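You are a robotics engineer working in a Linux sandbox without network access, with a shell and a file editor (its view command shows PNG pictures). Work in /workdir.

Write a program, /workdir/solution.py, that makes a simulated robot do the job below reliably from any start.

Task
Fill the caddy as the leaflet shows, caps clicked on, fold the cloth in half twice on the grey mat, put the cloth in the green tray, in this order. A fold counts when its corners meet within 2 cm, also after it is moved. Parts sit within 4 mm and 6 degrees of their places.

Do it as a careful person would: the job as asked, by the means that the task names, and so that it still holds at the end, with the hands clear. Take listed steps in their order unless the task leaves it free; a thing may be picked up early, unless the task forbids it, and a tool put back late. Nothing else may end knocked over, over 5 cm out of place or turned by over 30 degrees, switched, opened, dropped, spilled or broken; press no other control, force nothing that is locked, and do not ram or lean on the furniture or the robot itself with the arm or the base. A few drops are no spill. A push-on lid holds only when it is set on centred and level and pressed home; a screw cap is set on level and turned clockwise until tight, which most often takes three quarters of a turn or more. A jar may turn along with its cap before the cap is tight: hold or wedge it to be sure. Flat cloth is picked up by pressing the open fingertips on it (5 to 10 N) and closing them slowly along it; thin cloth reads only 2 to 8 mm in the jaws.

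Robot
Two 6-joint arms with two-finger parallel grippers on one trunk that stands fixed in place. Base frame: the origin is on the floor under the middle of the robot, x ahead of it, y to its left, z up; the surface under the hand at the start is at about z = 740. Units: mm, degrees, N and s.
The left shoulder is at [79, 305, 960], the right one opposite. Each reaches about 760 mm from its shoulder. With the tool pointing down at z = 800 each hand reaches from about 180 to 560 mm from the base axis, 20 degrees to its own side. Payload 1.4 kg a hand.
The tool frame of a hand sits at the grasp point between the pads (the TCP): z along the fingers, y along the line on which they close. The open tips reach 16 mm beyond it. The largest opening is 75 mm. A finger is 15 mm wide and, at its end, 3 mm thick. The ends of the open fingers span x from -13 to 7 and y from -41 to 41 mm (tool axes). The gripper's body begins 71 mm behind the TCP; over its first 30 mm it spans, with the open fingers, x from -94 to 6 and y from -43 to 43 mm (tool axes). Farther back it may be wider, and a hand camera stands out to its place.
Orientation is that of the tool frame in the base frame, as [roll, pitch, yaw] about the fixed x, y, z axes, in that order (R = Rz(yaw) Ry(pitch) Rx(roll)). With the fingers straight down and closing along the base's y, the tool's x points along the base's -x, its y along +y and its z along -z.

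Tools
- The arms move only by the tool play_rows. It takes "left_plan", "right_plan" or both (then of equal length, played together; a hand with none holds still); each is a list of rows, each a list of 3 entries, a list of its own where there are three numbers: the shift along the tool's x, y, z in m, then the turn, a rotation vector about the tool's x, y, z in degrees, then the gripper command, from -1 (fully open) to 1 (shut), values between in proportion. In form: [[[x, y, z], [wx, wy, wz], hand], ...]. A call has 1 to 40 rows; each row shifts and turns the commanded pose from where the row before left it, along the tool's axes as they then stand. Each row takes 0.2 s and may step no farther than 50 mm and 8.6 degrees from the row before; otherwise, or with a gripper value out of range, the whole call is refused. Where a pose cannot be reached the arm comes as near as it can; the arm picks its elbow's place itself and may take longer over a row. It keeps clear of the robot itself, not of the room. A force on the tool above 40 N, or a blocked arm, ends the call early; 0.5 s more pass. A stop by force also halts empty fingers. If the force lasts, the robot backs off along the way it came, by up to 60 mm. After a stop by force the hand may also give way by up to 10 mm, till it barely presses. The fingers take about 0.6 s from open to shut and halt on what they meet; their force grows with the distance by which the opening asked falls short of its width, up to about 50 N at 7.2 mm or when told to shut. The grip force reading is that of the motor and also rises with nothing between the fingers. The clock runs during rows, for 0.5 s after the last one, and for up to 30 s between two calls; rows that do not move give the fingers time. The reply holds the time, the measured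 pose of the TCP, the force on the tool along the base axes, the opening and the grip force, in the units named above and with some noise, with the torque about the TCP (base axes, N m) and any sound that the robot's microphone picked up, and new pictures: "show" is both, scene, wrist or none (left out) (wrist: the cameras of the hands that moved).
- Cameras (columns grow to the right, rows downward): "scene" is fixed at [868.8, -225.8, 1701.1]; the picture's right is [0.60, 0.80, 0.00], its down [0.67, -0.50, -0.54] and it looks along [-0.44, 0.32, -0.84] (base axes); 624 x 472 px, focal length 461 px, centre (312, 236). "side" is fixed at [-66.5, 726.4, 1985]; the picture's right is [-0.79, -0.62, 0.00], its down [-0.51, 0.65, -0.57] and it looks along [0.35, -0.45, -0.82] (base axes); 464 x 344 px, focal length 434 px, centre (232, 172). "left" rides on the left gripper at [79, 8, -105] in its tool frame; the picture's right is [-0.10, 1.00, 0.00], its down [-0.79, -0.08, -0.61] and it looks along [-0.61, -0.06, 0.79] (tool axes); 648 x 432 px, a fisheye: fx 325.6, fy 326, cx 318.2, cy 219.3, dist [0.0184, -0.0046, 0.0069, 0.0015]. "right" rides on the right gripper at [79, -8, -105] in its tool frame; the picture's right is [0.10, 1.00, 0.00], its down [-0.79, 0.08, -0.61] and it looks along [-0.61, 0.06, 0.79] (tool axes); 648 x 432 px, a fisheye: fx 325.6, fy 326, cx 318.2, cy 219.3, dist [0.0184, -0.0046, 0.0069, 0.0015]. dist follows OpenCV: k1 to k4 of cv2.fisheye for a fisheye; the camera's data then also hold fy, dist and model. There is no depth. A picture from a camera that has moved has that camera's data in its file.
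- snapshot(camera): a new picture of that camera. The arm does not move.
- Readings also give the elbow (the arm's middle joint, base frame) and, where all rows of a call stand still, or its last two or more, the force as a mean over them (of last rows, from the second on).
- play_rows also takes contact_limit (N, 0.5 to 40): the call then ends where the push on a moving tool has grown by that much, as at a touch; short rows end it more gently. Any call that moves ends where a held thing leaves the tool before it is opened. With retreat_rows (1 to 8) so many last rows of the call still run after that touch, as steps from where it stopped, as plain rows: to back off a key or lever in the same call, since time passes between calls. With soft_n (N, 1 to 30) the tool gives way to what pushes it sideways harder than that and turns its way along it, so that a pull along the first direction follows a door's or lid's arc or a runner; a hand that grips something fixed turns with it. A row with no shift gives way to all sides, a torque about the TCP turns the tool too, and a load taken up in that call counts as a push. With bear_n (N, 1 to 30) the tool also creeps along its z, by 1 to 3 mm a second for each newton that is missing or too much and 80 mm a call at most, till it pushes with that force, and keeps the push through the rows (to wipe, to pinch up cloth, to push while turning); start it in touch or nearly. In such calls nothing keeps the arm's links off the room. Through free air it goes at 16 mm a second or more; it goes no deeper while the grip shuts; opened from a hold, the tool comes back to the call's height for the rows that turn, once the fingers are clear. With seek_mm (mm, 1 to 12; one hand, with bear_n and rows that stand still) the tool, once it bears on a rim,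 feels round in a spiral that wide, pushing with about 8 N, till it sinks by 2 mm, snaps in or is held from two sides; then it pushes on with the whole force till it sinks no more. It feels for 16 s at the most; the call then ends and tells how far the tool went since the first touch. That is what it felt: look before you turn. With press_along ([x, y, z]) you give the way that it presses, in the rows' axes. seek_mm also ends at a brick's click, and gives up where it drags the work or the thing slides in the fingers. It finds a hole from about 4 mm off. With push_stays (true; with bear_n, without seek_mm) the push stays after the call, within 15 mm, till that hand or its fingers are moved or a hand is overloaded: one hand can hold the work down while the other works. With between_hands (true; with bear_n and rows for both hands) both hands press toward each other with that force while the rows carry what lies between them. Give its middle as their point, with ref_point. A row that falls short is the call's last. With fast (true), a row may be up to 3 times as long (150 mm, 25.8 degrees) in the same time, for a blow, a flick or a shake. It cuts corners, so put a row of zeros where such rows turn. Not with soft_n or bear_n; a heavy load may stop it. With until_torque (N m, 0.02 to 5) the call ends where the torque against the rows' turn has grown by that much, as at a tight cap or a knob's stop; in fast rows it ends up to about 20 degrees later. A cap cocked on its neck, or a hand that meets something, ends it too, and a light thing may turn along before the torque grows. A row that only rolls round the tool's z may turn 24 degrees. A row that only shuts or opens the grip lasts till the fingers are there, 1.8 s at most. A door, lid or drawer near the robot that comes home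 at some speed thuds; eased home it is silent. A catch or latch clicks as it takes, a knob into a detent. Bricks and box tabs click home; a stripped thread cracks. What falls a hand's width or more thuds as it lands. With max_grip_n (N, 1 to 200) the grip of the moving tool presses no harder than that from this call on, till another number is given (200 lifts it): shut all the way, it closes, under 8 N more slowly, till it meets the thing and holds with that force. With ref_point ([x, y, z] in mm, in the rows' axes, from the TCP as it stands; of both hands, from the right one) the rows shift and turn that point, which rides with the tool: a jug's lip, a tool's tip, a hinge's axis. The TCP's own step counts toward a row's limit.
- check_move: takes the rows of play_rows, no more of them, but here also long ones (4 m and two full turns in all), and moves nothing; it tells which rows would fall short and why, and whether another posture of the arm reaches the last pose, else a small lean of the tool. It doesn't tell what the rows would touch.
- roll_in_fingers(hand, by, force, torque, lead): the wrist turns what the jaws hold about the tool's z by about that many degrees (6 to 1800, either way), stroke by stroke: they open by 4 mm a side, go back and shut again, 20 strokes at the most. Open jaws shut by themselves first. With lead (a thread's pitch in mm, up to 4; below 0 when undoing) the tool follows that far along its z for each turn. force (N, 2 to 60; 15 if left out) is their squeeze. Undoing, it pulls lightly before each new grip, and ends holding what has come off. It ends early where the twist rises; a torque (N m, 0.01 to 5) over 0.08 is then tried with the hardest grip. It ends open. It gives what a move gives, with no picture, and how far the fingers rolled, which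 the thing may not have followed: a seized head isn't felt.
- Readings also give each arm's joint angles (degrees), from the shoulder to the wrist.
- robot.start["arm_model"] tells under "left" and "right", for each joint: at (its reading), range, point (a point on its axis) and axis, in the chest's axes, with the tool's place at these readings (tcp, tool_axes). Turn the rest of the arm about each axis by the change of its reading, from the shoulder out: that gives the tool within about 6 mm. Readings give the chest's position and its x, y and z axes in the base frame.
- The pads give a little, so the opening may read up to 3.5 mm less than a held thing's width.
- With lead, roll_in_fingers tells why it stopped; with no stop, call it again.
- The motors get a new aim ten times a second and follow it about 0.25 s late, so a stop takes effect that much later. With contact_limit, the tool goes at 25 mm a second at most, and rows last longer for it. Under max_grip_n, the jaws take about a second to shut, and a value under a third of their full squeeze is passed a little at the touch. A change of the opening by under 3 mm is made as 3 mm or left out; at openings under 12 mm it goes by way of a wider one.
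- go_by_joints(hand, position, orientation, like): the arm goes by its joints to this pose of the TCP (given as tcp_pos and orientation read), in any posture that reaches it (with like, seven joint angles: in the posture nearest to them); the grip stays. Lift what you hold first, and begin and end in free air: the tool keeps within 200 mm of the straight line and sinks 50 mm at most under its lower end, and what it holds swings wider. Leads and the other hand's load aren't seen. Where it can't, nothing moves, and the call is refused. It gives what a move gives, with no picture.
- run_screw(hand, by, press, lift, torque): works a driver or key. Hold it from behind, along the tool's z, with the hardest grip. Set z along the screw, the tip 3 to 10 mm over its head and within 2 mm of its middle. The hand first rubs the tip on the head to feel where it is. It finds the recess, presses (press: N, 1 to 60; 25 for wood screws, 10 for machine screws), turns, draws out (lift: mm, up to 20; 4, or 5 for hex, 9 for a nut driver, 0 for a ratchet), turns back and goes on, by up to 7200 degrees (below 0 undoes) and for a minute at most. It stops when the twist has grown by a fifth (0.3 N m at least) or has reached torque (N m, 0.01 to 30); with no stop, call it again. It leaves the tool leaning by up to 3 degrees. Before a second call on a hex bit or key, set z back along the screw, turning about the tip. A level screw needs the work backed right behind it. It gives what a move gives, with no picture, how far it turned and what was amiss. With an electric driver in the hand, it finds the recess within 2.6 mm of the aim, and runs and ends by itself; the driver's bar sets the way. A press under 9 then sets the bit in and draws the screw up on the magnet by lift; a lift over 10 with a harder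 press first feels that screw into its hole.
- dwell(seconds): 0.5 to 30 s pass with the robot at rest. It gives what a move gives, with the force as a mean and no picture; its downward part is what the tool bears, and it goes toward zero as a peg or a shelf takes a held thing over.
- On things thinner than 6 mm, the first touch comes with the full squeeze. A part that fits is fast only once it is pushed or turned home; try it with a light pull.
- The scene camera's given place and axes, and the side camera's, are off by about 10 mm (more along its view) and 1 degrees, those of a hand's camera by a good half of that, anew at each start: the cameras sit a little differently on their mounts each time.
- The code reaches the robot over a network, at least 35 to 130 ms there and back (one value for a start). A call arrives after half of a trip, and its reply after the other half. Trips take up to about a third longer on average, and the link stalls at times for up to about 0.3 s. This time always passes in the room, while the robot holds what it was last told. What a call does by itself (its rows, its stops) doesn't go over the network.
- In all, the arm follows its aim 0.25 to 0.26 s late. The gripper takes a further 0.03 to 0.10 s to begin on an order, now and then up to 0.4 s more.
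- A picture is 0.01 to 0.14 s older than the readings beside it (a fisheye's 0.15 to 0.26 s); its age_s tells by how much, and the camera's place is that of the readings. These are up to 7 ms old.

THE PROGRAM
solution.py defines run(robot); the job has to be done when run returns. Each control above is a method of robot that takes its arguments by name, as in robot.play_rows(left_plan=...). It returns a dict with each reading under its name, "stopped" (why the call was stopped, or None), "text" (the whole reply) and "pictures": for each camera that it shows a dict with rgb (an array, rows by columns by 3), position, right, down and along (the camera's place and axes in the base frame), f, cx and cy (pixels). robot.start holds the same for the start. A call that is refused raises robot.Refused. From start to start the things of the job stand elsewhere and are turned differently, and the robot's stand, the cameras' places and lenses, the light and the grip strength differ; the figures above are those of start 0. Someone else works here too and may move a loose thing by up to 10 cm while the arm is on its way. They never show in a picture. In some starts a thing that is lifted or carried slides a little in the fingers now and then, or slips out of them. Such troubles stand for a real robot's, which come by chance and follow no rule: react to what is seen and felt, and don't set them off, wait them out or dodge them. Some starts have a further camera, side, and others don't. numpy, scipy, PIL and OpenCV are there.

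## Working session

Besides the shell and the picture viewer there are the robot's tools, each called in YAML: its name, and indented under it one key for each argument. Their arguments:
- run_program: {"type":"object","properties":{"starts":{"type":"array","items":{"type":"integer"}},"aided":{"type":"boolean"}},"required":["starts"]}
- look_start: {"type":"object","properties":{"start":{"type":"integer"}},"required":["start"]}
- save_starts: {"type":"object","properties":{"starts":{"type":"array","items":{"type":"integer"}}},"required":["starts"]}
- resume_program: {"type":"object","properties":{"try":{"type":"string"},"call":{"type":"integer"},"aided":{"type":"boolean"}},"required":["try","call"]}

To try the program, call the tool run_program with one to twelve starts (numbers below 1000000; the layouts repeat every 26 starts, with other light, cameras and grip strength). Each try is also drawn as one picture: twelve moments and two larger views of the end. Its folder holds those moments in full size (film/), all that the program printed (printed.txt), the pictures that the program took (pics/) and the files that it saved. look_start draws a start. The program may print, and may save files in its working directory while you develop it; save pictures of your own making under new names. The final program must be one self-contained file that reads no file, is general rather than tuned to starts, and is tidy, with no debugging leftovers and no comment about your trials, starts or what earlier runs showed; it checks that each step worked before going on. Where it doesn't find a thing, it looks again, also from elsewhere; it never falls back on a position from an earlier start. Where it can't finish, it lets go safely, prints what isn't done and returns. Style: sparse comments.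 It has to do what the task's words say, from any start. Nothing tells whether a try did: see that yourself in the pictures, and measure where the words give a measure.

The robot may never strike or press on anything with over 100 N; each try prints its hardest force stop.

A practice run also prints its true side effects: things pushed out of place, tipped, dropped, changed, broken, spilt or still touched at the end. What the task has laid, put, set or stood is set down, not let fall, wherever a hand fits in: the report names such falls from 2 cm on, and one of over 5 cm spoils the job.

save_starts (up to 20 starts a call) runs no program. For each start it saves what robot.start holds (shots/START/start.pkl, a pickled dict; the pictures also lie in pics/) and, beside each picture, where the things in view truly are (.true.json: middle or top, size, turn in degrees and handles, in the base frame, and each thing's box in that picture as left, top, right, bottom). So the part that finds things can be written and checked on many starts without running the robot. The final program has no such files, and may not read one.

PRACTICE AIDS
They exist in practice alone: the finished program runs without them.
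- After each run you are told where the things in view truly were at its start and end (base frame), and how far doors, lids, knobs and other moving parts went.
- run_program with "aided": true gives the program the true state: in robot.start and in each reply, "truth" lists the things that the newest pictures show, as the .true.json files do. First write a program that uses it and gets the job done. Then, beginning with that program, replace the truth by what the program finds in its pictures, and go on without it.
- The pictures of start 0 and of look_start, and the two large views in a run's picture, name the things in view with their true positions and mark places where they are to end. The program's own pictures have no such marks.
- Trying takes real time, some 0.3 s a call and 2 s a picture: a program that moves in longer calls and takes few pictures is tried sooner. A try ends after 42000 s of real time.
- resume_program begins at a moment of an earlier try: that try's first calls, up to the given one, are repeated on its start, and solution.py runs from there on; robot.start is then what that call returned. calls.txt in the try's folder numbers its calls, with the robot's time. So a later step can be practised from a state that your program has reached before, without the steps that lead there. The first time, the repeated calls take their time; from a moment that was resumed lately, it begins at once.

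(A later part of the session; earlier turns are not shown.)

```bash
cd /workdir && ./cv.sh 5 '059_start3/s_*' '060_start3/s_*' '061_start3/s_*' && ls runs/059_start3 | head -30 | tr '\n' ' '
```

```text
c_178_quad.jpg c_181_quad.jpg calls.txt ck_201_stow_413.0.pkl film film.png log.pkl out.txt pics printed.txt s_192_hang.png s_194_above.png s_196_laid.png s_201_stow.png solution.py states.pkl text.txt v_184_over.jpg v_190_scooped.jpg v_199_stowed.jpg 
```

View /workdir/tmp/a.png

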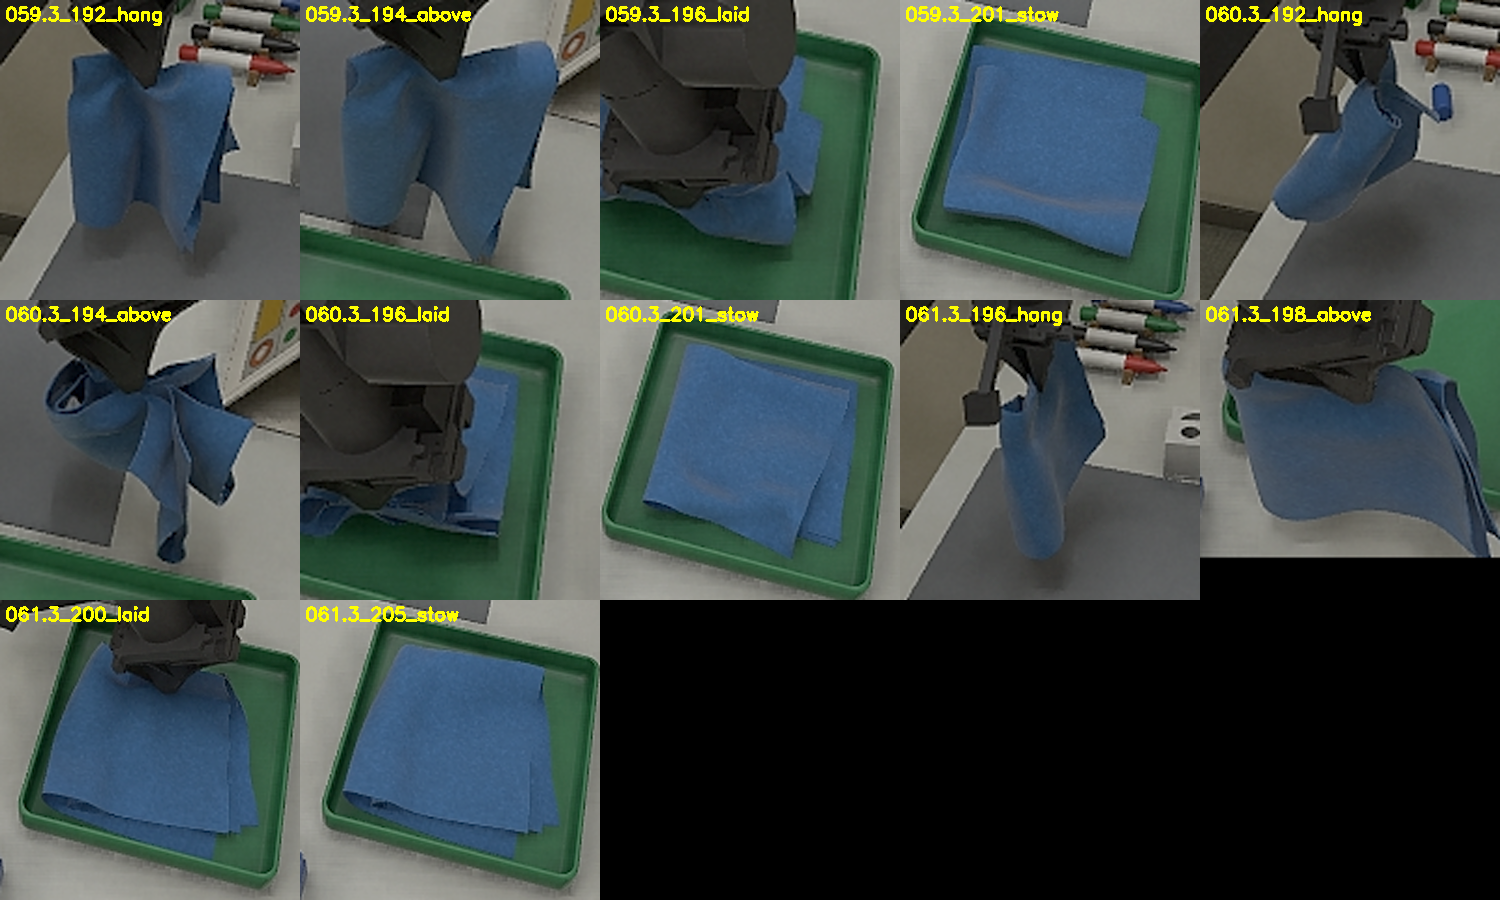

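```bash
cd /workdir && cat > dev/st3.py <<'E'
def run(robot):
    robot = Rec(robot)
    try:
        pick_variant(); b = restore(Folder, robot); b.tell('start'); a = b.right; b.park(b.left)
        for k, P in enumerate(K('cycles', [])):
            P = {**dict(h=45, out=10, dz=5, force=6, side=2, gap=4, drop=16), **K('base', {}), **P}; _K['side'] = P['side']; log(K('cycles', [])[k])
            C = b.corners(); quad = b.quad(level(C.mean(0)) + [-77, -77, 0], MAT + 4)
            way = unit(quad[3] - quad[1]); edge = quad[1]; w = P['h'] + P['out']
            spot = level(edge + way * (P['h'] - P['out']) / 2, MAT + P['dz'] / 2); opts = []
            for facing in (-1, 1):
                with suppress(Stuck):
                    T, _, pitch = b.posture(a, spot, way, facing, [np.degrees(P['dz'] / w)], width=w, also=[40 * UP, way * w / 2]); opts.append((abs(pitch) + abs(a.joints(T)[5]) / 10, facing, T))
            _, facing, T = min(opts, key=lambda o: o[0])
            b.hover(a, T, w); b.tell('over', None, b.look(a)); b.scoop(a, T, way, P['force'], P['gap']); b.tell('scooped', None, b.look(a)); g = level(a.grasp)
            for n, part in enumerate(P['path']):
                b.carry({a: [b.posture(a, g + u * way + z * UP, way, facing, width=5)[0] for u, z in part]}, 12); b.shot('p%d' % n); log('      z', (b.corners()[:, 2] - MAT).round()); b.tell('p%d' % n)
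            b.carry({a: [a.tool().shifted(-15 * way)]}, 5, 45); b.carry({a: [a.tool().shifted(45 * UP)]}); b.tell('released', None, b.look(a))
    except Exception: print(traceback.format_exc()[-300:]); log(traceback.format_exc())
E
cat > tmp/variants <<'E'
[dict(cycles=[dict(path=[[(0,25),(30,100),(110,170),(200,215),(260,215)],[(200,165),(130,110),(55,62),(0,14)]])]*2),
 dict(cycles=[dict(path=[[(0,25),(-10,60),(-50,70)],[(-70,14)]]), dict(path=[[(0,25),(30,100),(110,170),(200,215),(300,215)],[(250,170),(180,110),(125,62),(70,14)]])])]
E
echo 0 > tmp/variant; python3 build.py dbg cdbg st3 && echo ok
```

```text
ok
```

resume_program:
  try: "058_start3"
  call: 172
  aided: true

```text
start 3: the program ran to its end; ended at 362 s after 7 calls; force stops 0; side effects: none; picture: runs/071_start3/film.png
truly, at the start (base frame, mm): marker caddy middle [557.0, 248.0, 763.0], turned -171.0 degrees; black marker middle [373.0, 397.0, 755.0], turned -90.0 degrees; blue marker middle [373.0, 485.0, 755.0], turned -90.0 degrees; red marker middle [373.0, 355.0, 755.0], turned -90.0 degrees; green marker middle [373.0, 441.0, 755.0], turned -90.0 degrees; board eraser middle [669.0, 444.0, 755.0], turned 115.0 degrees; board spray bottle middle [512.0, 400.0, 798.0], turned -144.0 degrees; black marker cap middle [531.0, 483.0, 750.0], turned 92.0 degrees; blue marker cap middle [363.0, 272.0, 750.0], turned -70.0 degrees; red marker cap middle [464.0, 522.0, 750.0], turned -166.0 degrees; green marker cap middle [273.0, 469.0, 750.0], turned 80.0 degrees; cloth middle [473.0, -29.0, 744.0], its own corners [[293.0, 92.0, 743.0], [351.0, -208.0, 743.0], [652.0, -145.0, 743.0], [598.0, 139.0, 743.0]], 99% lying open; grey mat top [484.0, -5.0, 742.0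], turned -90.0 degrees; tray top [680.0, -327.0, 744.0], turned -90.0 degrees
truly, at the end (base frame, mm): marker caddy middle [557.0, 248.0, 763.0], turned -171.0 degrees; black marker middle [373.0, 397.0, 755.0], turned -90.0 degrees; blue marker middle [373.0, 485.0, 755.0], turned -90.0 degrees; red marker middle [373.0, 355.0, 755.0], turned -90.0 degrees; green marker middle [373.0, 441.0, 755.0], turned -90.0 degrees; board eraser middle [669.0, 444.0, 755.0], turned 115.0 degrees; board spray bottle middle [512.0, 400.0, 798.0], turned -144.0 degrees; black marker cap middle [531.0, 483.0, 750.0], turned 92.0 degrees; blue marker cap middle [363.0, 272.0, 750.0], turned -70.0 degrees; red marker cap middle [464.0, 522.0, 750.0], turned -166.0 degrees; green marker cap middle [273.0, 469.0, 750.0], turned 80.0 degrees; cloth middle [390.0, 47.0, 747.0], its own corners [[461.0, 123.0, 745.0], [442.0, 125.0, 746.0], [447.0, 111.0, 748.0], [459.0, 126.0, 743.0]], 27% lying open; grey mat top [484.0, -5.0, 742.0], turned -90.0 degrees; tray top [680.0, -327.0, 744.0], turned -90.0 degrees
) for arm, path in paths.items()})
    ~~~~~~~~~^^^^^^^^^^^^^^^^^^^^^^^^^^^^^^^^^^^^^^^^^^^^^^^^^^^^^^^^
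  File "solution.py", line 994, in play
    raise (Slipped if 'held thing' in reply['text'] else Halted)(reply['stopped'] or 'a pose was out of reach')
<run_path>.Halted: a pose was out of reach
```

resume_program:
  try: "058_start3"
  call: 172
  aided: true

```text
start 3: the program ran to its end; ended at 361 s after 6 calls; force stops 0; side effects: none; picture: runs/072_start3/film.png
truly, at the start (base frame, mm): marker caddy middle [557.0, 248.0, 763.0], turned -171.0 degrees; black marker middle [373.0, 397.0, 755.0], turned -90.0 degrees; blue marker middle [373.0, 485.0, 755.0], turned -90.0 degrees; red marker middle [373.0, 355.0, 755.0], turned -90.0 degrees; green marker middle [373.0, 441.0, 755.0], turned -90.0 degrees; board eraser middle [669.0, 444.0, 755.0], turned 115.0 degrees; board spray bottle middle [512.0, 400.0, 798.0], turned -144.0 degrees; black marker cap middle [531.0, 483.0, 750.0], turned 92.0 degrees; blue marker cap middle [363.0, 272.0, 750.0], turned -70.0 degrees; red marker cap middle [464.0, 522.0, 750.0], turned -166.0 degrees; green marker cap middle [273.0, 469.0, 750.0], turned 80.0 degrees; cloth middle [473.0, -29.0, 744.0], its own corners [[293.0, 92.0, 743.0], [351.0, -208.0, 743.0], [652.0, -145.0, 743.0], [598.0, 139.0, 743.0]], 99% lying open; grey mat top [484.0, -5.0, 742.0], turned -90.0 degrees; tray top [680.0, -327.0, 744.0], turned -90.0 degrees
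truly, at the end (base frame, mm): marker caddy middle [557.0, 248.0, 763.0], turned -171.0 degrees; black marker middle [373.0, 397.0, 755.0], turned -90.0 degrees; blue marker middle [373.0, 485.0, 755.0], turned -90.0 degrees; red marker middle [373.0, 355.0, 755.0], turned -90.0 degrees; green marker middle [373.0, 441.0, 755.0], turned -90.0 degrees; board eraser middle [669.0, 444.0, 755.0], turned 115.0 degrees; board spray bottle middle [512.0, 400.0, 798.0], turned -144.0 degrees; black marker cap middle [531.0, 483.0, 750.0], turned 92.0 degrees; blue marker cap middle [363.0, 272.0, 750.0], turned -70.0 degrees; red marker cap middle [464.0, 522.0, 750.0], turned -166.0 degrees; green marker cap middle [273.0, 469.0, 750.0], turned 80.0 degrees; cloth middle [390.0, 47.0, 747.0], its own corners [[461.0, 123.0, 745.0], [442.0, 125.0, 746.0], [447.0, 111.0, 748.0], [459.0, 126.0, 743.0]], 27% lying open; grey mat top [484.0, -5.0, 742.0], turned -90.0 degrees; tray top [680.0, -327.0, 744.0], turned -90.0 degrees
) for arm, path in paths.items()})
    ~~~~~~~~~^^^^^^^^^^^^^^^^^^^^^^^^^^^^^^^^^^^^^^^^^^^^^^^^^^^^^^^^
  File "solution.py", line 994, in play
    raise (Slipped if 'held thing' in reply['text'] else Halted)(reply['stopped'] or 'a pose was out of reach')
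<run_path>.Halted: a pose was out of reach
```

```bash
cd /workdir && ./cs.sh 071; ./cs.sh 072; ./cv.sh 6 '071_start3/[sv]_*' '072_start3/[sv]_*'
```

```text
== runs/071_start3
VARIANT {'cycles': [{'path': [[(0, 25), (30, 100), (110, 170), (200, 215), (260, 215)], [(200, 165), (130, 110), (55, 62), (0, 14)]]}, {'path': [[(0, 
start 172 2, -3, 2| -17, -1, 3| -12, -15, 5| SPREAD 20 top 27 72.0 39.8 
{'path': [[(0, 25), (30, 100), (110, 170), (200, 215), (260, 215)], [(200, 165), (130, 110), (55, 62), (0, 14)]]} sides 2 [153.8 146. 152. 180. ]
<run_path>.Halted: a pose was out of reach
== runs/072_start3
VARIANT {'cycles': [{'path': [[(0, 25), (-10, 60), (-50, 70)], [(-70, 14)]]}, {'path': [[(0, 25), (30, 100), (110, 170), (200, 215), (300, 215)], [(25
start 172 2, -3, 2| -17, -1, 3| -12, -15, 5| SPREAD 20 top 27 72.0 39.8 
{'path': [[(0, 25), (-10, 60), (-50, 70)], [(-70, 14)]]} sides 2 [178.1 151.4 148. 154. ]
<run_path>.Halted: a pose was out of reachTraceback (most recent call last):
  File "<stdin>", line 11, in <module>
  File "/workdir/mont.py", line 5, in mont
    h=max(i.shape[0] for i in ims); w=max(i.shape[1] for i in ims)
ValueError: max() iterable argument is empty
```

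View /workdir/tmp/a.png

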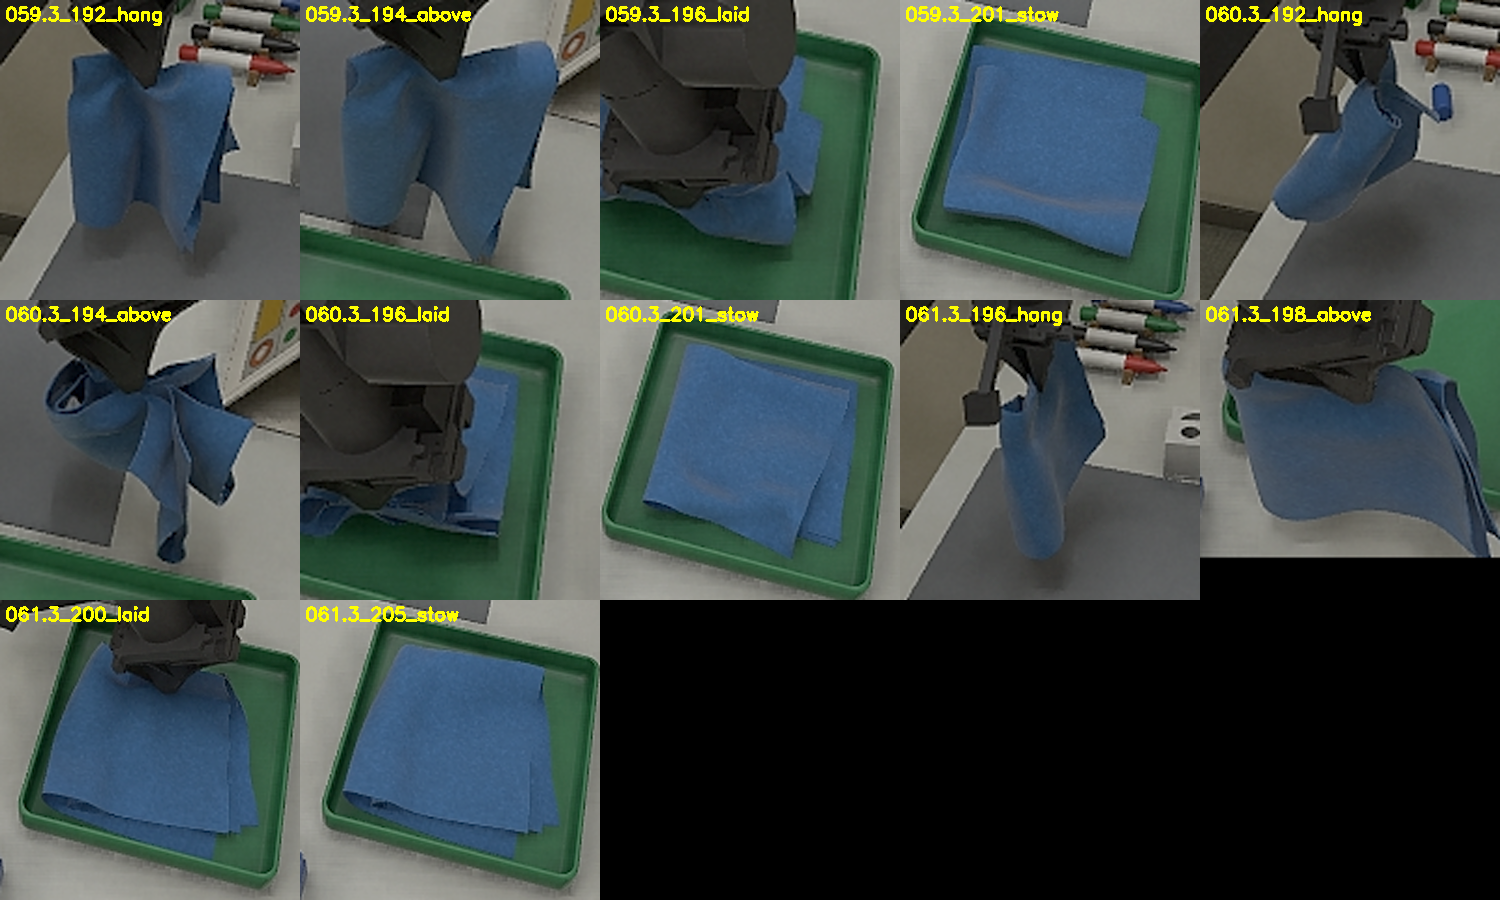

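```bash
cd /workdir && tail -2 runs/071_start3/text.txt | cut -c1-700; python3 - <<'E'
import pickle,numpy as np
f=open('runs/071_start3/log.pkl','rb'); L=[]
while True:
    try: L.append(pickle.load(f))
    except EOFError: break
for n,name,kw,r in L[-2:]: print(n,r['right_tcp_pos'],r['right_orientation'],r['right_joint angles'])
E
sed -n 1,60p src/a_kin.py | grep -n "LIMIT\|RANGE\|def slack" ; grep -n "def slack" -A6 src/a_kin.py
```

```text
178 play_rows {'right_plan': 21} 360.0 None []
179 play_rows {'right_plan': 20} 362.2 None ["right hand out of reach, approached as far as the arm can: row 8 (row 8: the arm would meet the robot's body; short by 10.0 mm and 4.0 degrees)"]
178 [210.0, -157.5, 942.3] [167.4, 5.4, -93.9] [41.8, -2.1, 0.0, 115.5, 71.7, 77.3, -45.4]
179 [131.5, -118.0, 887.4] [158.2, 6.7, -57.4] [65.2, 6.9, 0.0, 121.5, 67.1, 73.1, -61.0]
102:def slack(q):
103-    """Degrees left to the nearest joint limit (the stretched elbow counts as one)."""
104-    room = np.minimum(q - Q_LOW - [0, 0, 20, 0, 0, 0], Q_HIGH - q).min(-1)
105-    return np.where(np.isnan(room), -99., room)
106-
107-
108-def joints_of(reply, side):
```

```bash
cd /workdir && cat off.py | head -40; python3 - <<'E'
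import off,pickle
from lib import *
np.set_printoptions(precision=1,suppress=True,linewidth=200)
b=off.bench('058_start3'); a=b.right
f=open('runs/071_start3/log.pkl','rb'); L=[]
while True:
    try: L.append(pickle.load(f))
    except EOFError: break
r=L[-1][3]; a.read(r); print(a.q,a.tool().p,a.base.p,gap([s.at(a.base) for s in ROBOT],a.balls(a.q,55)))
rows=L[-1][2]['right_plan']; T=Pose(*pose_of(L[-2][3],'right'))
for k,(p,w,g) in enumerate(rows):
    T=T*Pose(np.array(p)*1000,turn(np.array(w))); print(k+1,T.p,end='; ')
E
```

```text
from lib import *
import pickle,glob,sys,time
from mont import mont
import camlib
np.set_printoptions(precision=2,suppress=True,linewidth=170)
def load(f):
    f=open(f,'rb');L=[]
    while True:
        try:L.append(pickle.load(f))
        except EOFError:return L
def start_of(d):
    st=load(d+'/log.pkl')[0][3]
    for p in st['pictures'].values(): p['rgb']=cv2.imdecode(p['png'],1)
    return st
def survey(d,side,sel=slice(None)):
    arm=Arm(side,start_of(d));V=[]
    for s,q,o,rgb in pickle.load(open(d+'/survey.pkl','rb'))[0]:
        if s==side: arm.q,arm.opening=q,o;V.append(View(arm,rgb))
    return arm,V[sel]
def cal(s,side='left'): return pickle.load(open(f'tmp/cal_{s}_{side}.pkl','rb'))
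def to_world(mat,T):
    m=T['grey mat']['top'];return mat*flat(m[0],m[1],MAT).inv()
def bench(run,tag='cal',cls=None):
    f=sorted(glob.glob(f'/workdir/runs/{run}/ck_*_{tag}_*.pkl'),key=lambda f:int(f.split('ck_')[1].split('_')[0]))[-1]
    cls=cls or globals().get('Job') or Survey
    b=cls.__new__(cls);b.__dict__.update(undump(f));return b
def ortho(views,x0,x1,y0,y1,step,z=742):
    g=Map(x0,x1,y0,y1,step);L=g.layers(views,z)
    im=np.stack([consensus(L[...,k]) for k in (2,1,0)],-1)
    return np.ascontiguousarray(np.uint8(np.clip(im[::-1,::-1]*220,0,255))),lambda p:(int((y1-p[1])/step),int((x1-p[0])/step))
def replay(run,b,call):
    """puts the bench in its state at a look of a run; returns the view"""
    d=f'/workdir/runs/{run}';L=[(n,r) for n,name,kw,r in load(d+'/log.pkl') if name!='start' and r['pictures']]
    side=[c for n,r in L if n==call for c in r['pictures']][0];k=[n for n,r in L if side in r['pictures']].index(call)
    f=sorted(glob.glob(f'{d}/pics/*_{side}.png'),key=lambda f:int(f.split('/')[-1].split('_')[0]));f=f[len(f)-sum(side in r['pictures'] for n,r in L)+k]
    arm=getattr(b,side);arm.read(dict(L)[call])
    if glob.glob(d+'/states.pkl'):
        n,_,A,T,b.true_cloth=[s for s in load(d+'/states.pkl') if s[0]==call][0];by={t.name:t for t in b.things}
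        for a,(q,o,held,hold) in zip(b.arms,A): a.q,a.opening,a.held,a.hold=q,o,by.get(held),hold and Pose(*hold)
        for name,(p,R,base) in T.items(): by[name].pose,by[name].base=Pose(p,R),by.get(base)
[ 65.3   6.8 121.5  67.1  16.9 -61. ] [ 103.7 -114.8  886.3] [-4.4 12.6 -2.1] -1.3355943641552344
1 [ 200.5 -149.1  934.2]; 2 [ 190.2 -141.5  926.1]; 3 [ 179.3 -134.7  918. ]; 4 [ 167.9 -128.9  910.1]; 5 [ 156.  -124.1  902.2]; 6 [ 143.8 -120.3  894.3]; 7 [ 131.2 -117.6  886.6]; 8 [ 122.8 -116.3  881.5]; 9 [ 118.5 -115.9  879. ]; 10 [ 131.4 -106.6  874.8]; 11 [141.2 -98.9 869.8]; 12 [161.6 -84.  860. ]; 13 [182.7 -70.  850.7]; 14 [204.7 -56.9 841.8]; 15 [227.2 -44.9 833.4]; 16 [250.3 -34.  825.4]; 17 [273.9 -24.4 817.9]; 18 [297.7 -16.1 810.8]; 19 [313.8 -11.3 806.3]; 20 [321.8  -9.1 804.2]; 
```

```bash
cd /workdir && python3 - <<'E'
import off,pickle,glob
from lib import *
np.set_printoptions(precision=1,suppress=True,linewidth=200)
b=off.bench('058_start3','fold-again',Folder); a=b.right
L=off.load('runs/071_start3/log.pkl')
for x in b.arms: x.read(L[-2][3])
a.opening=55
edge=np.array([307.,-30,742]); way=unit(np.array([1.,1,0])); spot=edge+17*way
for facing in (-1,1):
    try:
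        T,l,p=b.posture(a,spot,way,facing,[5.],width=55,also=[40*UP,way*27]); q=a.joints(T.shifted(40*UP)); print(facing,p,q,T.p)
        S=b.obstacles(a)+b.left.solids(); print([ (k,round(float(gap([s],a.balls(q,55),25)))) for k,s in enumerate(S) if gap([s],a.balls(q,55),25)<24],len(b.fixtures))
        print([ (k,round(float(gap([s],a.balls(a.q,55),25)))) for k,s in enumerate(S) if gap([s],a.balls(a.q,55),25)<24])
        r=b.route(a,q); print(r, a.tool(r).p)
    except Stuck as e: print(facing,e)
E
grep -n "^def gap" -A16 src/b_shapes.py
```

```text
-1 0.0 [ 37.1  33.9 103.6  35.8   1.1  83.1] [318.6 -19.5 757.9]
[(0, 17), (49, 8), (51, -2), (52, 15), (53, 13), (54, 0), (55, -10), (56, -18), (57, -18)] 12
[]
[[ 31.7  -8.1 115.3  68.2   3.1 -37.6]
 [ 31.4  28.  118.4  38.8  16.   26.3]
 [ 37.1  33.9 103.6  35.8   1.1  83.1]] [[ 222.7 -195.2  961.7]
 [ 225.8 -101.1  798.2]
 [ 318.6  -19.5  797.9]]
1 0.0 [ 50.6  33.4 104.2  35.5  -0.1 -83.5] [317.5 -18.4 757.9]
[(0, 17), (42, -52), (47, -4), (48, -45), (49, -67), (51, -41), (52, -13), (53, -8), (54, -19), (55, -25), (56, -36), (57, -50)] 12
[]
[[ 45.4  21.1 105.5  36.6  -4.5 -77.2]
 [ 50.6  33.4 104.2  35.5  -0.1 -83.5]] [[354.3 -47.2 875.3]
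 [317.5 -18.4 797.9]]
74:def gap(solids, balls, cap=30.):
75-    """Least distance, up to cap, from balls (..., n, 4: centre and radius) to solids."""
76-    points = balls.reshape(-1, 4)
77-    least, (x, y, z, radius) = np.full(len(points), cap), np.ascontiguousarray(points.T)
78-    for solid in solids:
79-        reach, near = np.abs(solid.pose.R) @ solid.half + solid.pad + cap, np.arange(len(points))
80-        for axis, values in ((2, z), (0, x), (1, y)):
81-            near = near[np.abs(values[near] - solid.pose.p[axis]) < reach[axis] + radius[near]]
82-        least[near] = np.minimum(least[near], solid.distance(points[near, :3]) - solid.pad - radius[near])
83-    return least.reshape(balls.shape[:-1]).min(-1)
84-
85-
86-def along(corners, step, closed=True):
87-    """Points at most step apart along a polygon."""
88-    corners = np.asarray(corners, float)
89-    ends = np.roll(corners, -1, 0) if closed else corners[1:]
90-    return np.concatenate([np.linspace(a, b, int(norm(b - a) / step) + 1, endpoint=False) for a, b in zip(corners, ends)])
```

```bash
cd /workdir && python3 - <<'E'
from ed import *
sub('dev/st3.py',"            way = unit(quad[3]","            b.park(b.left); way = unit(quad[3]")
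sub('src/g_motion.py',"""margin)

        def clear(q):""","""margin)
        if near[1] < -8:
            raise Stuck('something is in the way of the arm')

        def clear(q):""")
E
echo 0 > tmp/variant; python3 build.py dbg cdbg st3 && echo ok
```

```text
ok
```

resume_program:
  try: "058_start3"
  call: 172
  aided: true

```text
start 3: the program ran to its end; ended at 446 s after 45 calls; force stops 0; side effects: none; picture: runs/073_start3/film.png
truly, at the start (base frame, mm): marker caddy middle [557.0, 248.0, 763.0], turned -171.0 degrees; black marker middle [373.0, 397.0, 755.0], turned -90.0 degrees; blue marker middle [373.0, 485.0, 755.0], turned -90.0 degrees; red marker middle [373.0, 355.0, 755.0], turned -90.0 degrees; green marker middle [373.0, 441.0, 755.0], turned -90.0 degrees; board eraser middle [669.0, 444.0, 755.0], turned 115.0 degrees; board spray bottle middle [512.0, 400.0, 798.0], turned -144.0 degrees; black marker cap middle [531.0, 483.0, 750.0], turned 92.0 degrees; blue marker cap middle [363.0, 272.0, 750.0], turned -70.0 degrees; red marker cap middle [464.0, 522.0, 750.0], turned -166.0 degrees; green marker cap middle [273.0, 469.0, 750.0], turned 80.0 degrees; cloth middle [473.0, -29.0, 744.0], its own corners [[293.0, 92.0, 743.0], [351.0, -208.0, 743.0], [652.0, -145.0, 743.0], [598.0, 139.0, 743.0]], 99% lying open; grey mat top [484.0, -5.0, 742.0], turned -90.0 degrees; tray top [680.0, -327.0, 744.0], turned -90.0 degrees
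truly, at the end (base frame, mm): marker caddy middle [557.0, 248.0, 763.0], turned -171.0 degrees; black marker middle [373.0, 397.0, 755.0], turned -90.0 degrees; blue marker middle [373.0, 485.0, 755.0], turned -90.0 degrees; red marker middle [373.0, 355.0, 755.0], turned -90.0 degrees; green marker middle [373.0, 441.0, 755.0], turned -90.0 degrees; board eraser middle [669.0, 444.0, 755.0], turned 115.0 degrees; board spray bottle middle [512.0, 400.0, 798.0], turned -144.0 degrees; black marker cap middle [531.0, 483.0, 750.0], turned 92.0 degrees; blue marker cap middle [363.0, 272.0, 750.0], turned -70.0 degrees; red marker cap middle [464.0, 522.0, 750.0], turned -166.0 degrees; green marker cap middle [273.0, 469.0, 750.0], turned 80.0 degrees; cloth middle [430.0, 76.0, 748.0], its own corners [[521.0, 142.0, 747.0], [462.0, 171.0, 743.0], [462.0, 130.0, 748.0], [533.0, 128.0, 745.0]], 30% lying open; grey mat top [484.0, -5.0, 742.0], turned -90.0 degrees; tray top [680.0, -327.0, 744.0], turned -90.0 degrees
```

resume_program:
  try: "058_start3"
  call: 172
  aided: true

```text
start 3: the program ran to its end; ended at 376 s after 14 calls; force stops 0; side effects: wb cloth is still touched; picture: runs/074_start3/film.png
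truly, at the start (base frame, mm): marker caddy middle [557.0, 248.0, 763.0], turned -171.0 degrees; black marker middle [373.0, 397.0, 755.0], turned -90.0 degrees; blue marker middle [373.0, 485.0, 755.0], turned -90.0 degrees; red marker middle [373.0, 355.0, 755.0], turned -90.0 degrees; green marker middle [373.0, 441.0, 755.0], turned -90.0 degrees; board eraser middle [669.0, 444.0, 755.0], turned 115.0 degrees; board spray bottle middle [512.0, 400.0, 798.0], turned -144.0 degrees; black marker cap middle [531.0, 483.0, 750.0], turned 92.0 degrees; blue marker cap middle [363.0, 272.0, 750.0], turned -70.0 degrees; red marker cap middle [464.0, 522.0, 750.0], turned -166.0 degrees; green marker cap middle [273.0, 469.0, 750.0], turned 80.0 degrees; cloth middle [473.0, -29.0, 744.0], its own corners [[293.0, 92.0, 743.0], [351.0, -208.0, 743.0], [652.0, -145.0, 743.0], [598.0, 139.0, 743.0]], 99% lying open; grey mat top [484.0, -5.0, 742.0], turned -90.0 degrees; tray top [680.0, -327.0, 744.0], turned -90.0 degrees
truly, at the end (base frame, mm): marker caddy middle [557.0, 248.0, 763.0], turned -171.0 degrees; black marker middle [373.0, 397.0, 755.0], turned -90.0 degrees; blue marker middle [373.0, 485.0, 755.0], turned -90.0 degrees; red marker middle [373.0, 355.0, 755.0], turned -90.0 degrees; green marker middle [373.0, 441.0, 755.0], turned -90.0 degrees; board eraser middle [669.0, 444.0, 755.0], turned 115.0 degrees; board spray bottle middle [512.0, 400.0, 798.0], turned -144.0 degrees; black marker cap middle [531.0, 483.0, 750.0], turned 92.0 degrees; blue marker cap middle [363.0, 272.0, 750.0], turned -70.0 degrees; red marker cap middle [464.0, 522.0, 750.0], turned -166.0 degrees; green marker cap middle [273.0, 469.0, 750.0], turned 80.0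 degrees; cloth middle [391.0, 50.0, 747.0], its own corners [[461.0, 124.0, 744.0], [448.0, 128.0, 746.0], [456.0, 112.0, 746.0], [459.0, 127.0, 743.0]], 25% lying open; grey mat top [484.0, -5.0, 742.0], turned -90.0 degrees; tray top [680.0, -327.0, 744.0], turned -90.0 degrees
^^^^^^^^^^^^^^^^^^^^^^^
  File "solution.py", line 994, in play
    raise (Slipped if 'held thing' in reply['text'] else Halted)(reply['stopped'] or 'a pose was out of reach')
<run_path>.Slipped: stopped in row 3 (right hand): the held thing left the tool; the commanded pose is now the measured one
```

```bash
cd /workdir && ./cs.sh 073; ./cs.sh 074; ./cv.sh 7 '073_start3/[sv]_*' '074_start3/[sv]_*'
```

```text
== runs/073_start3
VARIANT {'cycles': [{'path': [[(0, 25), (30, 100), (110, 170), (200, 215), (260, 215)], [(200, 165), (130, 110), (55, 62), (0, 14)]]}, {'path': [[(0, 
start 172 2, -3, 2| -17, -1, 3| -12, -15, 5| SPREAD 20 top 27 72.0 39.8 
{'path': [[(0, 25), (30, 100), (110, 170), (200, 215), (260, 215)], [(200, 165), (130, 110), (55, 62), (0, 14)]]} sides 2 [178.1 153.8 146. 154. ]
over 180 2, -3, 2| -17, -1, 3| -12, -15, 5| SPREAD 20 top 27 75.0 54.9  pinch right tilt 7 z -0.3 3.9 -> 2.4 inner slid 0.4 opening 4.5
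scooped 186 2, -3, 1| -15, 0, 3| -6, -15, 3| SPREAD 17 top 26 75.0 4.5 
 z [21. 45. 58. 17.]
p0 188 -3, 5, 4| -15, 40, 28| 37, 32, 41| SPREAD 64 top 223 75.0 4.2 
 z [4. 1. 9. 2.]
p1 190 -7, 4, 2| -51, 21, -1| -16, -26, 7| SPREAD 59 top 32 75.0 4.5 
released 193 -7, 4, 2| -51, 21, -1| -16, -26, 6| SPREAD 59 top 28 75.0 45.1 
{'path': [[(0, 25), (30, 100), (110, 170), (200, 215), (260, 215)], [(200, 165), (130, 110), (55, 62), (0, 14)]]} sides 2 [141.4 168. 157.3 168.4]
over 202 -7, 4, 2| -51, 21, -1| -16, -26, 6| SPREAD 59 top 28 75.0 55.2  pinch right tilt 7 z -0.6 3.4 -> 2.2 inner slid 3.1 opening 5.3
scooped 210 -6, 4, 1| -51, 21, -1| -19, -29, 7| SPREAD 60 top 31 75.0 5.6 
 z [26. 45. 69. 29.]
p0 212 -10, 1, -3| -55, 23, 16| -20, 45, 40| SPREAD 63 top 222 75.0 5.3 
 z [5. 1. 6. 3.]
p1 214 -12, 14, 2| -71, 43, -2| -71, 1, 3| SPREAD 83 top 34 75.0 5.3 
released 217 -12, 14, 2| -71, 43, -2| -71, 2, 3| SPREAD 83 top 26 75.0 45.1 
== runs/074_start3
VARIANT {'cycles': [{'path': [[(0, 25), (-10, 60), (-50, 70)], [(-70, 14)]]}, {'path': [[(0, 25), (30, 100), (110, 170), (200, 215), (300, 215)], [(25
start 172 2, -3, 2| -17, -1, 3| -12, -15, 5| SPREAD 20 top 27 72.0 39.8 
{'path': [[(0, 25), (-10, 60), (-50, 70)], [(-70, 14)]]} sides 2 [154. 178. 155.8 146. ]
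over 180 2, -3, 2| -17, -1, 3| -12, -15, 5| SPREAD 20 top 27 75.0 54.9  pinch right tilt 7 z -0.2 3.9 -> 2.1 inner slid 1.4 opening 4.2
<run_path>.Slipped: stopped in row 3 (right hand): the held thing left the tool; the commanded pose is now the measured one
```

View /workdir/tmp/a.png

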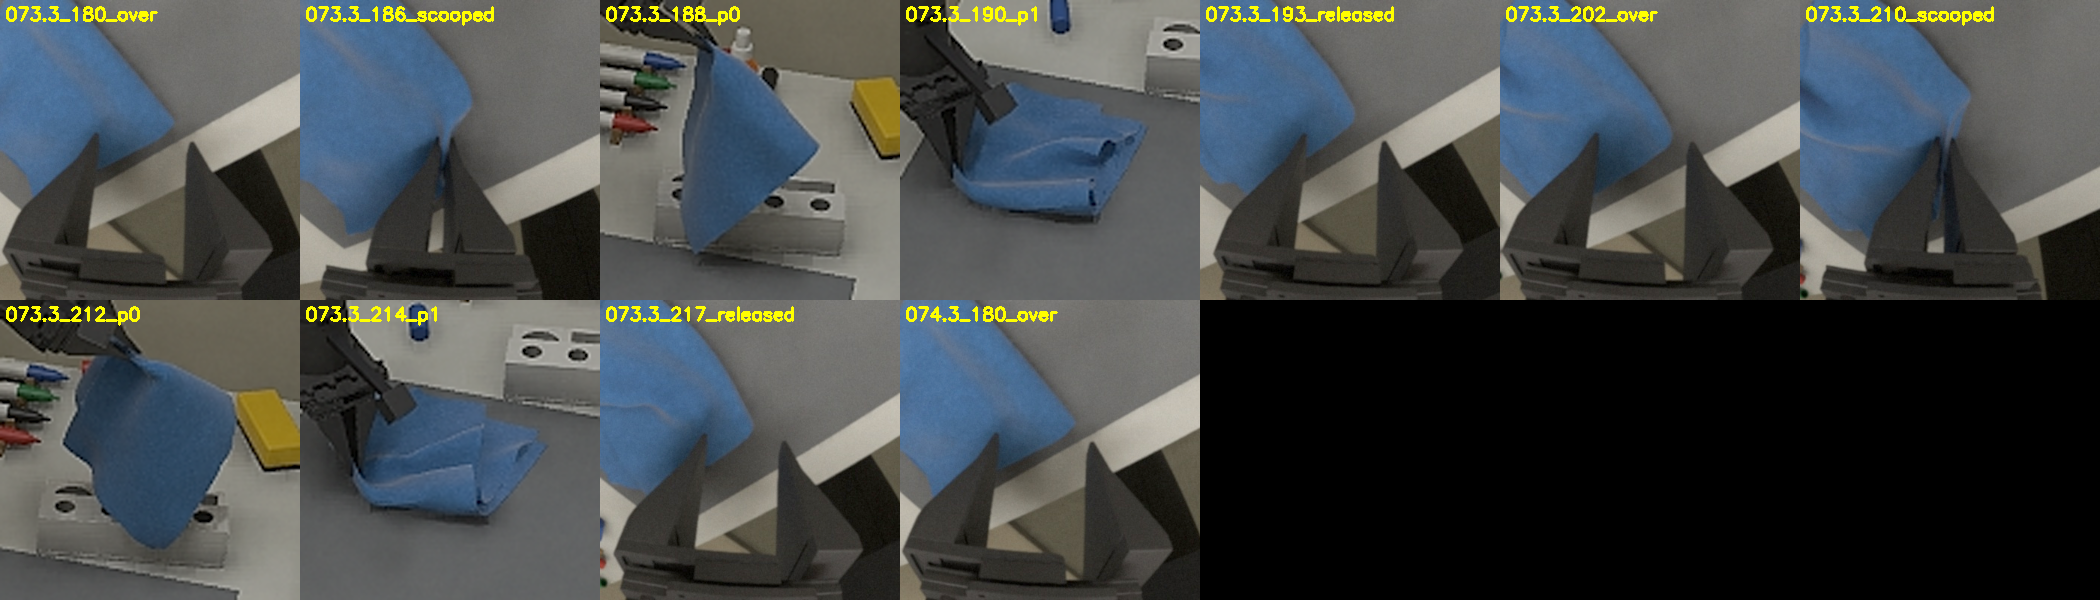

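```bash
cd /workdir
python3 - <<'E'
from ed import *
sub('src/l_pinch.py',"""        arm.grasp = self.tip(arm)
        self.relax(arm)
""","""        arm.grasp = self.tip(arm)
        with suppress(Slipped):
            self.relax(arm)
""")
E
cat > dev/st4.py <<'E'
def run(robot):
    robot = Rec(robot)
    try:
        pick_variant(); b = restore(Folder, robot); b.tell('start'); a = getattr(b, K('arm', 'left')); b.park(b.other(a))
        for k, P in enumerate(K('cycles', [])):
            P = {**dict(d=30, w=75, force=7, gap=5, pitch=0, rate=6, hang=0, drop=5, wide=60), **K('base', {}), **P}; log(K('cycles', [])[k])
            C = b.corners(); t = robot.truth['cloth']; m = robot.truth['grey mat']['top']; mid = (b.mat * flat(m[0], m[1], MAT).inv()).carry(np.array([t['centre']], float))[0]
            dia = unit(level(mid - C.mean(0), 0)); e1, e2 = rot(2, 45) @ dia, rot(2, -45) @ dia; c = level(C.mean(0))
            tip = c + e1 * ((C - c) @ e1).min() + e2 * ((C - c) @ e2).min(); way = np.cross(UP, dia); spot = tip + P['d'] * dia; opts = []
            for facing in (-1, 1):
                with suppress(Stuck):
                    sg = np.sign(aim(bearing(way) + 90 * facing, 20)[:, 2] @ -dia)
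                    T, _, pitch = b.posture(a, spot, way, facing, [0], pitch=sg * P['pitch'], width=P['w'], also=[40 * UP]); opts.append((abs(pitch - sg * P['pitch']) + abs(a.joints(T)[5]) / 10, facing, T, sg * pitch))
            _, facing, T, pitch = min(opts, key=lambda o: o[0]); log('   pitch', pitch, 'camera toward tip', (T.R[:, 0] @ dia < 0))
            b.hover(a, T, P['w']); b.tell('over', None, b.look(a)); b.touch(a, T, -P['force'] * UP); b.fingers(a, way)
            widths = np.r_[np.linspace(a.opening, 13, int(a.opening / P['rate']))[1:], P['gap'], P['gap']]
            with suppress(Slipped): b.play({a: [a.order] * len(widths)}, [jaw(w) for w in widths])
            b.fingers(a, way)
            with suppress(Slipped): b.relax(a)
            b.tell('pinched', None, b.look(a)); T = a.tool()
            b.carry({a: [T.shifted(45 * UP + 8 * dia)]}); b.shot('lifted'); log('      z', (b.corners()[:, 2] - MAT).round()); b.tell('lifted')
            if P['hang']:
                b.carry({a: [T.shifted(u * dia + z * UP) for u, z in ((50, 130), (120, 205), (180, 205))]}); b.shot('hang'); b.tell('hang')
                b.carry({a: [T.shifted(u * dia + z * UP) for u, z in ((150, 150), (100, 100), (45, 50))]})
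            b.carry({a: [T.shifted(P['drop'] * UP)]}); b.carry({a: [a.tool()]* 3}, 5, P['wide']); b.carry({a: [a.tool().shifted(45 * UP)]}); b.tell('released', None, b.look(a))
    except Exception: print(traceback.format_exc()[-300:]); log(traceback.format_exc())
E
cat > tmp/variants <<'E'
[dict(cycles=[dict(),dict(hang=1),dict(pitch=20)])]
E
echo 0 > tmp/variant; python3 build.py dbg cdbg st4 && echo ok
```

```text
ok
```

resume_program:
  try: "058_start3"
  call: 172
  aided: true

```text
start 3: the program ran to its end; ended at 422 s after 53 calls; force stops 0; side effects: none; picture: runs/075_start3/film.png
truly, at the start (base frame, mm): marker caddy middle [557.0, 248.0, 763.0], turned -171.0 degrees; black marker middle [373.0, 397.0, 755.0], turned -90.0 degrees; blue marker middle [373.0, 485.0, 755.0], turned -90.0 degrees; red marker middle [373.0, 355.0, 755.0], turned -90.0 degrees; green marker middle [373.0, 441.0, 755.0], turned -90.0 degrees; board eraser middle [669.0, 444.0, 755.0], turned 115.0 degrees; board spray bottle middle [512.0, 400.0, 798.0], turned -144.0 degrees; black marker cap middle [531.0, 483.0, 750.0], turned 92.0 degrees; blue marker cap middle [363.0, 272.0, 750.0], turned -70.0 degrees; red marker cap middle [464.0, 522.0, 750.0], turned -166.0 degrees; green marker cap middle [273.0, 469.0, 750.0], turned 80.0 degrees; cloth middle [473.0, -29.0, 744.0], its own corners [[293.0, 92.0, 743.0], [351.0, -208.0, 743.0], [652.0, -145.0, 743.0], [598.0, 139.0, 743.0]], 99% lying open; grey mat top [484.0, -5.0, 742.0], turned -90.0 degrees; tray top [680.0, -327.0, 744.0], turned -90.0 degrees
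truly, at the end (base frame, mm): marker caddy middle [557.0, 248.0, 763.0], turned -171.0 degrees; black marker middle [373.0, 397.0, 755.0], turned -90.0 degrees; blue marker middle [373.0, 485.0, 755.0], turned -90.0 degrees; red marker middle [373.0, 355.0, 755.0], turned -90.0 degrees; green marker middle [373.0, 441.0, 755.0], turned -90.0 degrees; board eraser middle [669.0, 444.0, 755.0], turned 115.0 degrees; board spray bottle middle [512.0, 400.0, 798.0], turned -144.0 degrees; black marker cap middle [531.0, 483.0, 750.0], turned 92.0 degrees; blue marker cap middle [363.0, 272.0, 750.0], turned -70.0 degrees; red marker cap middle [464.0, 522.0, 750.0], turned -166.0 degrees; green marker cap middle [273.0, 469.0, 750.0], turned 80.0 degrees; cloth middle [380.0, 65.0, 755.0], its own corners [[456.0, 133.0, 746.0], [440.0, 134.0, 752.0], [442.0, 124.0, 764.0], [437.0, 138.0, 743.0]], 21% lying open; grey mat top [484.0, -5.0, 742.0], turned -90.0 degrees; tray top [680.0, -327.0, 744.0], turned -90.0 degrees; leaflet middle [841.0, 159.0, 873.0], turned -94.0 degrees
```

```bash
cd /workdir && ./cs.sh 075; ./cv.sh 5 '075_start3/[sv]_*'
```

```text
== runs/075_start3
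VARIANT {'cycles': [{}, {'hang': 1}, {'pitch': 20}]}
start 172 2, -3, 2| -17, -1, 3| -12, -15, 5| SPREAD 20 top 27 72.0 39.8 
{}
 pitch 0.0 camera toward tip False
over 175 2, -3, 2| -17, -1, 3| -12, -15, 5| SPREAD 20 top 27 75.0 39.8 
pinched 182 5, -8, 18| -3, -17, 17| -8, -23, 23| SPREAD 33 top 44 5.0 39.8 
 z [61. 60. 65. 30.]
lifted 184 -3, -2, 31| -12, -11, 30| -17, -17, 35| SPREAD 42 top 92 5.0 39.8 
released 188 2, -8, 23| -11, -12, 13| -6, -19, 30| SPREAD 36 top 53 59.6 39.8 
{'hang': 1}
 pitch 0.0 camera toward tip False
over 191 2, -8, 23| -11, -12, 13| -6, -19, 30| SPREAD 36 top 53 74.8 39.8  pinch left tilt 2 z -0.2 -1.4 -> -1.2 inner slid -40.3 opening 5.0
pinched 198 2, 2, 11| -4, -1, -9| -8, -5, 1| SPREAD 21 top 61 5.0 39.8 
 z [82. 61. 73. 71.]
lifted 200 3, 2, 11| -4, -1,-10| -7, -5, 2| SPREAD 22 top 88 5.0 39.8 
hang 202 3, 2, 11| -4, -2, -9| -6, -5, 7| SPREAD 22 top 243 5.0 39.8 
released 207 9, -7, 8| -6, -7, 7| -2, -21, 11| SPREAD 24 top 39 59.6 39.8 
{'pitch': 20}
 pitch 21.0 camera toward tip False
over 210 9, -7, 8| -6, -7, 7| -2, -21, 11| SPREAD 24 top 39 74.8 39.8  pinch left tilt 20 z -0.3 -1.5 -> -1.4 inner slid -30.6 opening 5.9
pinched 219 19, -2, 6| 7, -6, 14| 2, -15, 36| SPREAD 39 top 50 6.2 39.8 
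 z [51. 59. 82. 40.]
lifted 221 13, 2, 11| 2, -3, 19| -3, -12, 42| SPREAD 44 top 93 6.2 39.8 
released 225 19, -5, 3| 3, -4, 9| 5, -14, 21| SPREAD 26 top 39 59.9 39.8 
```

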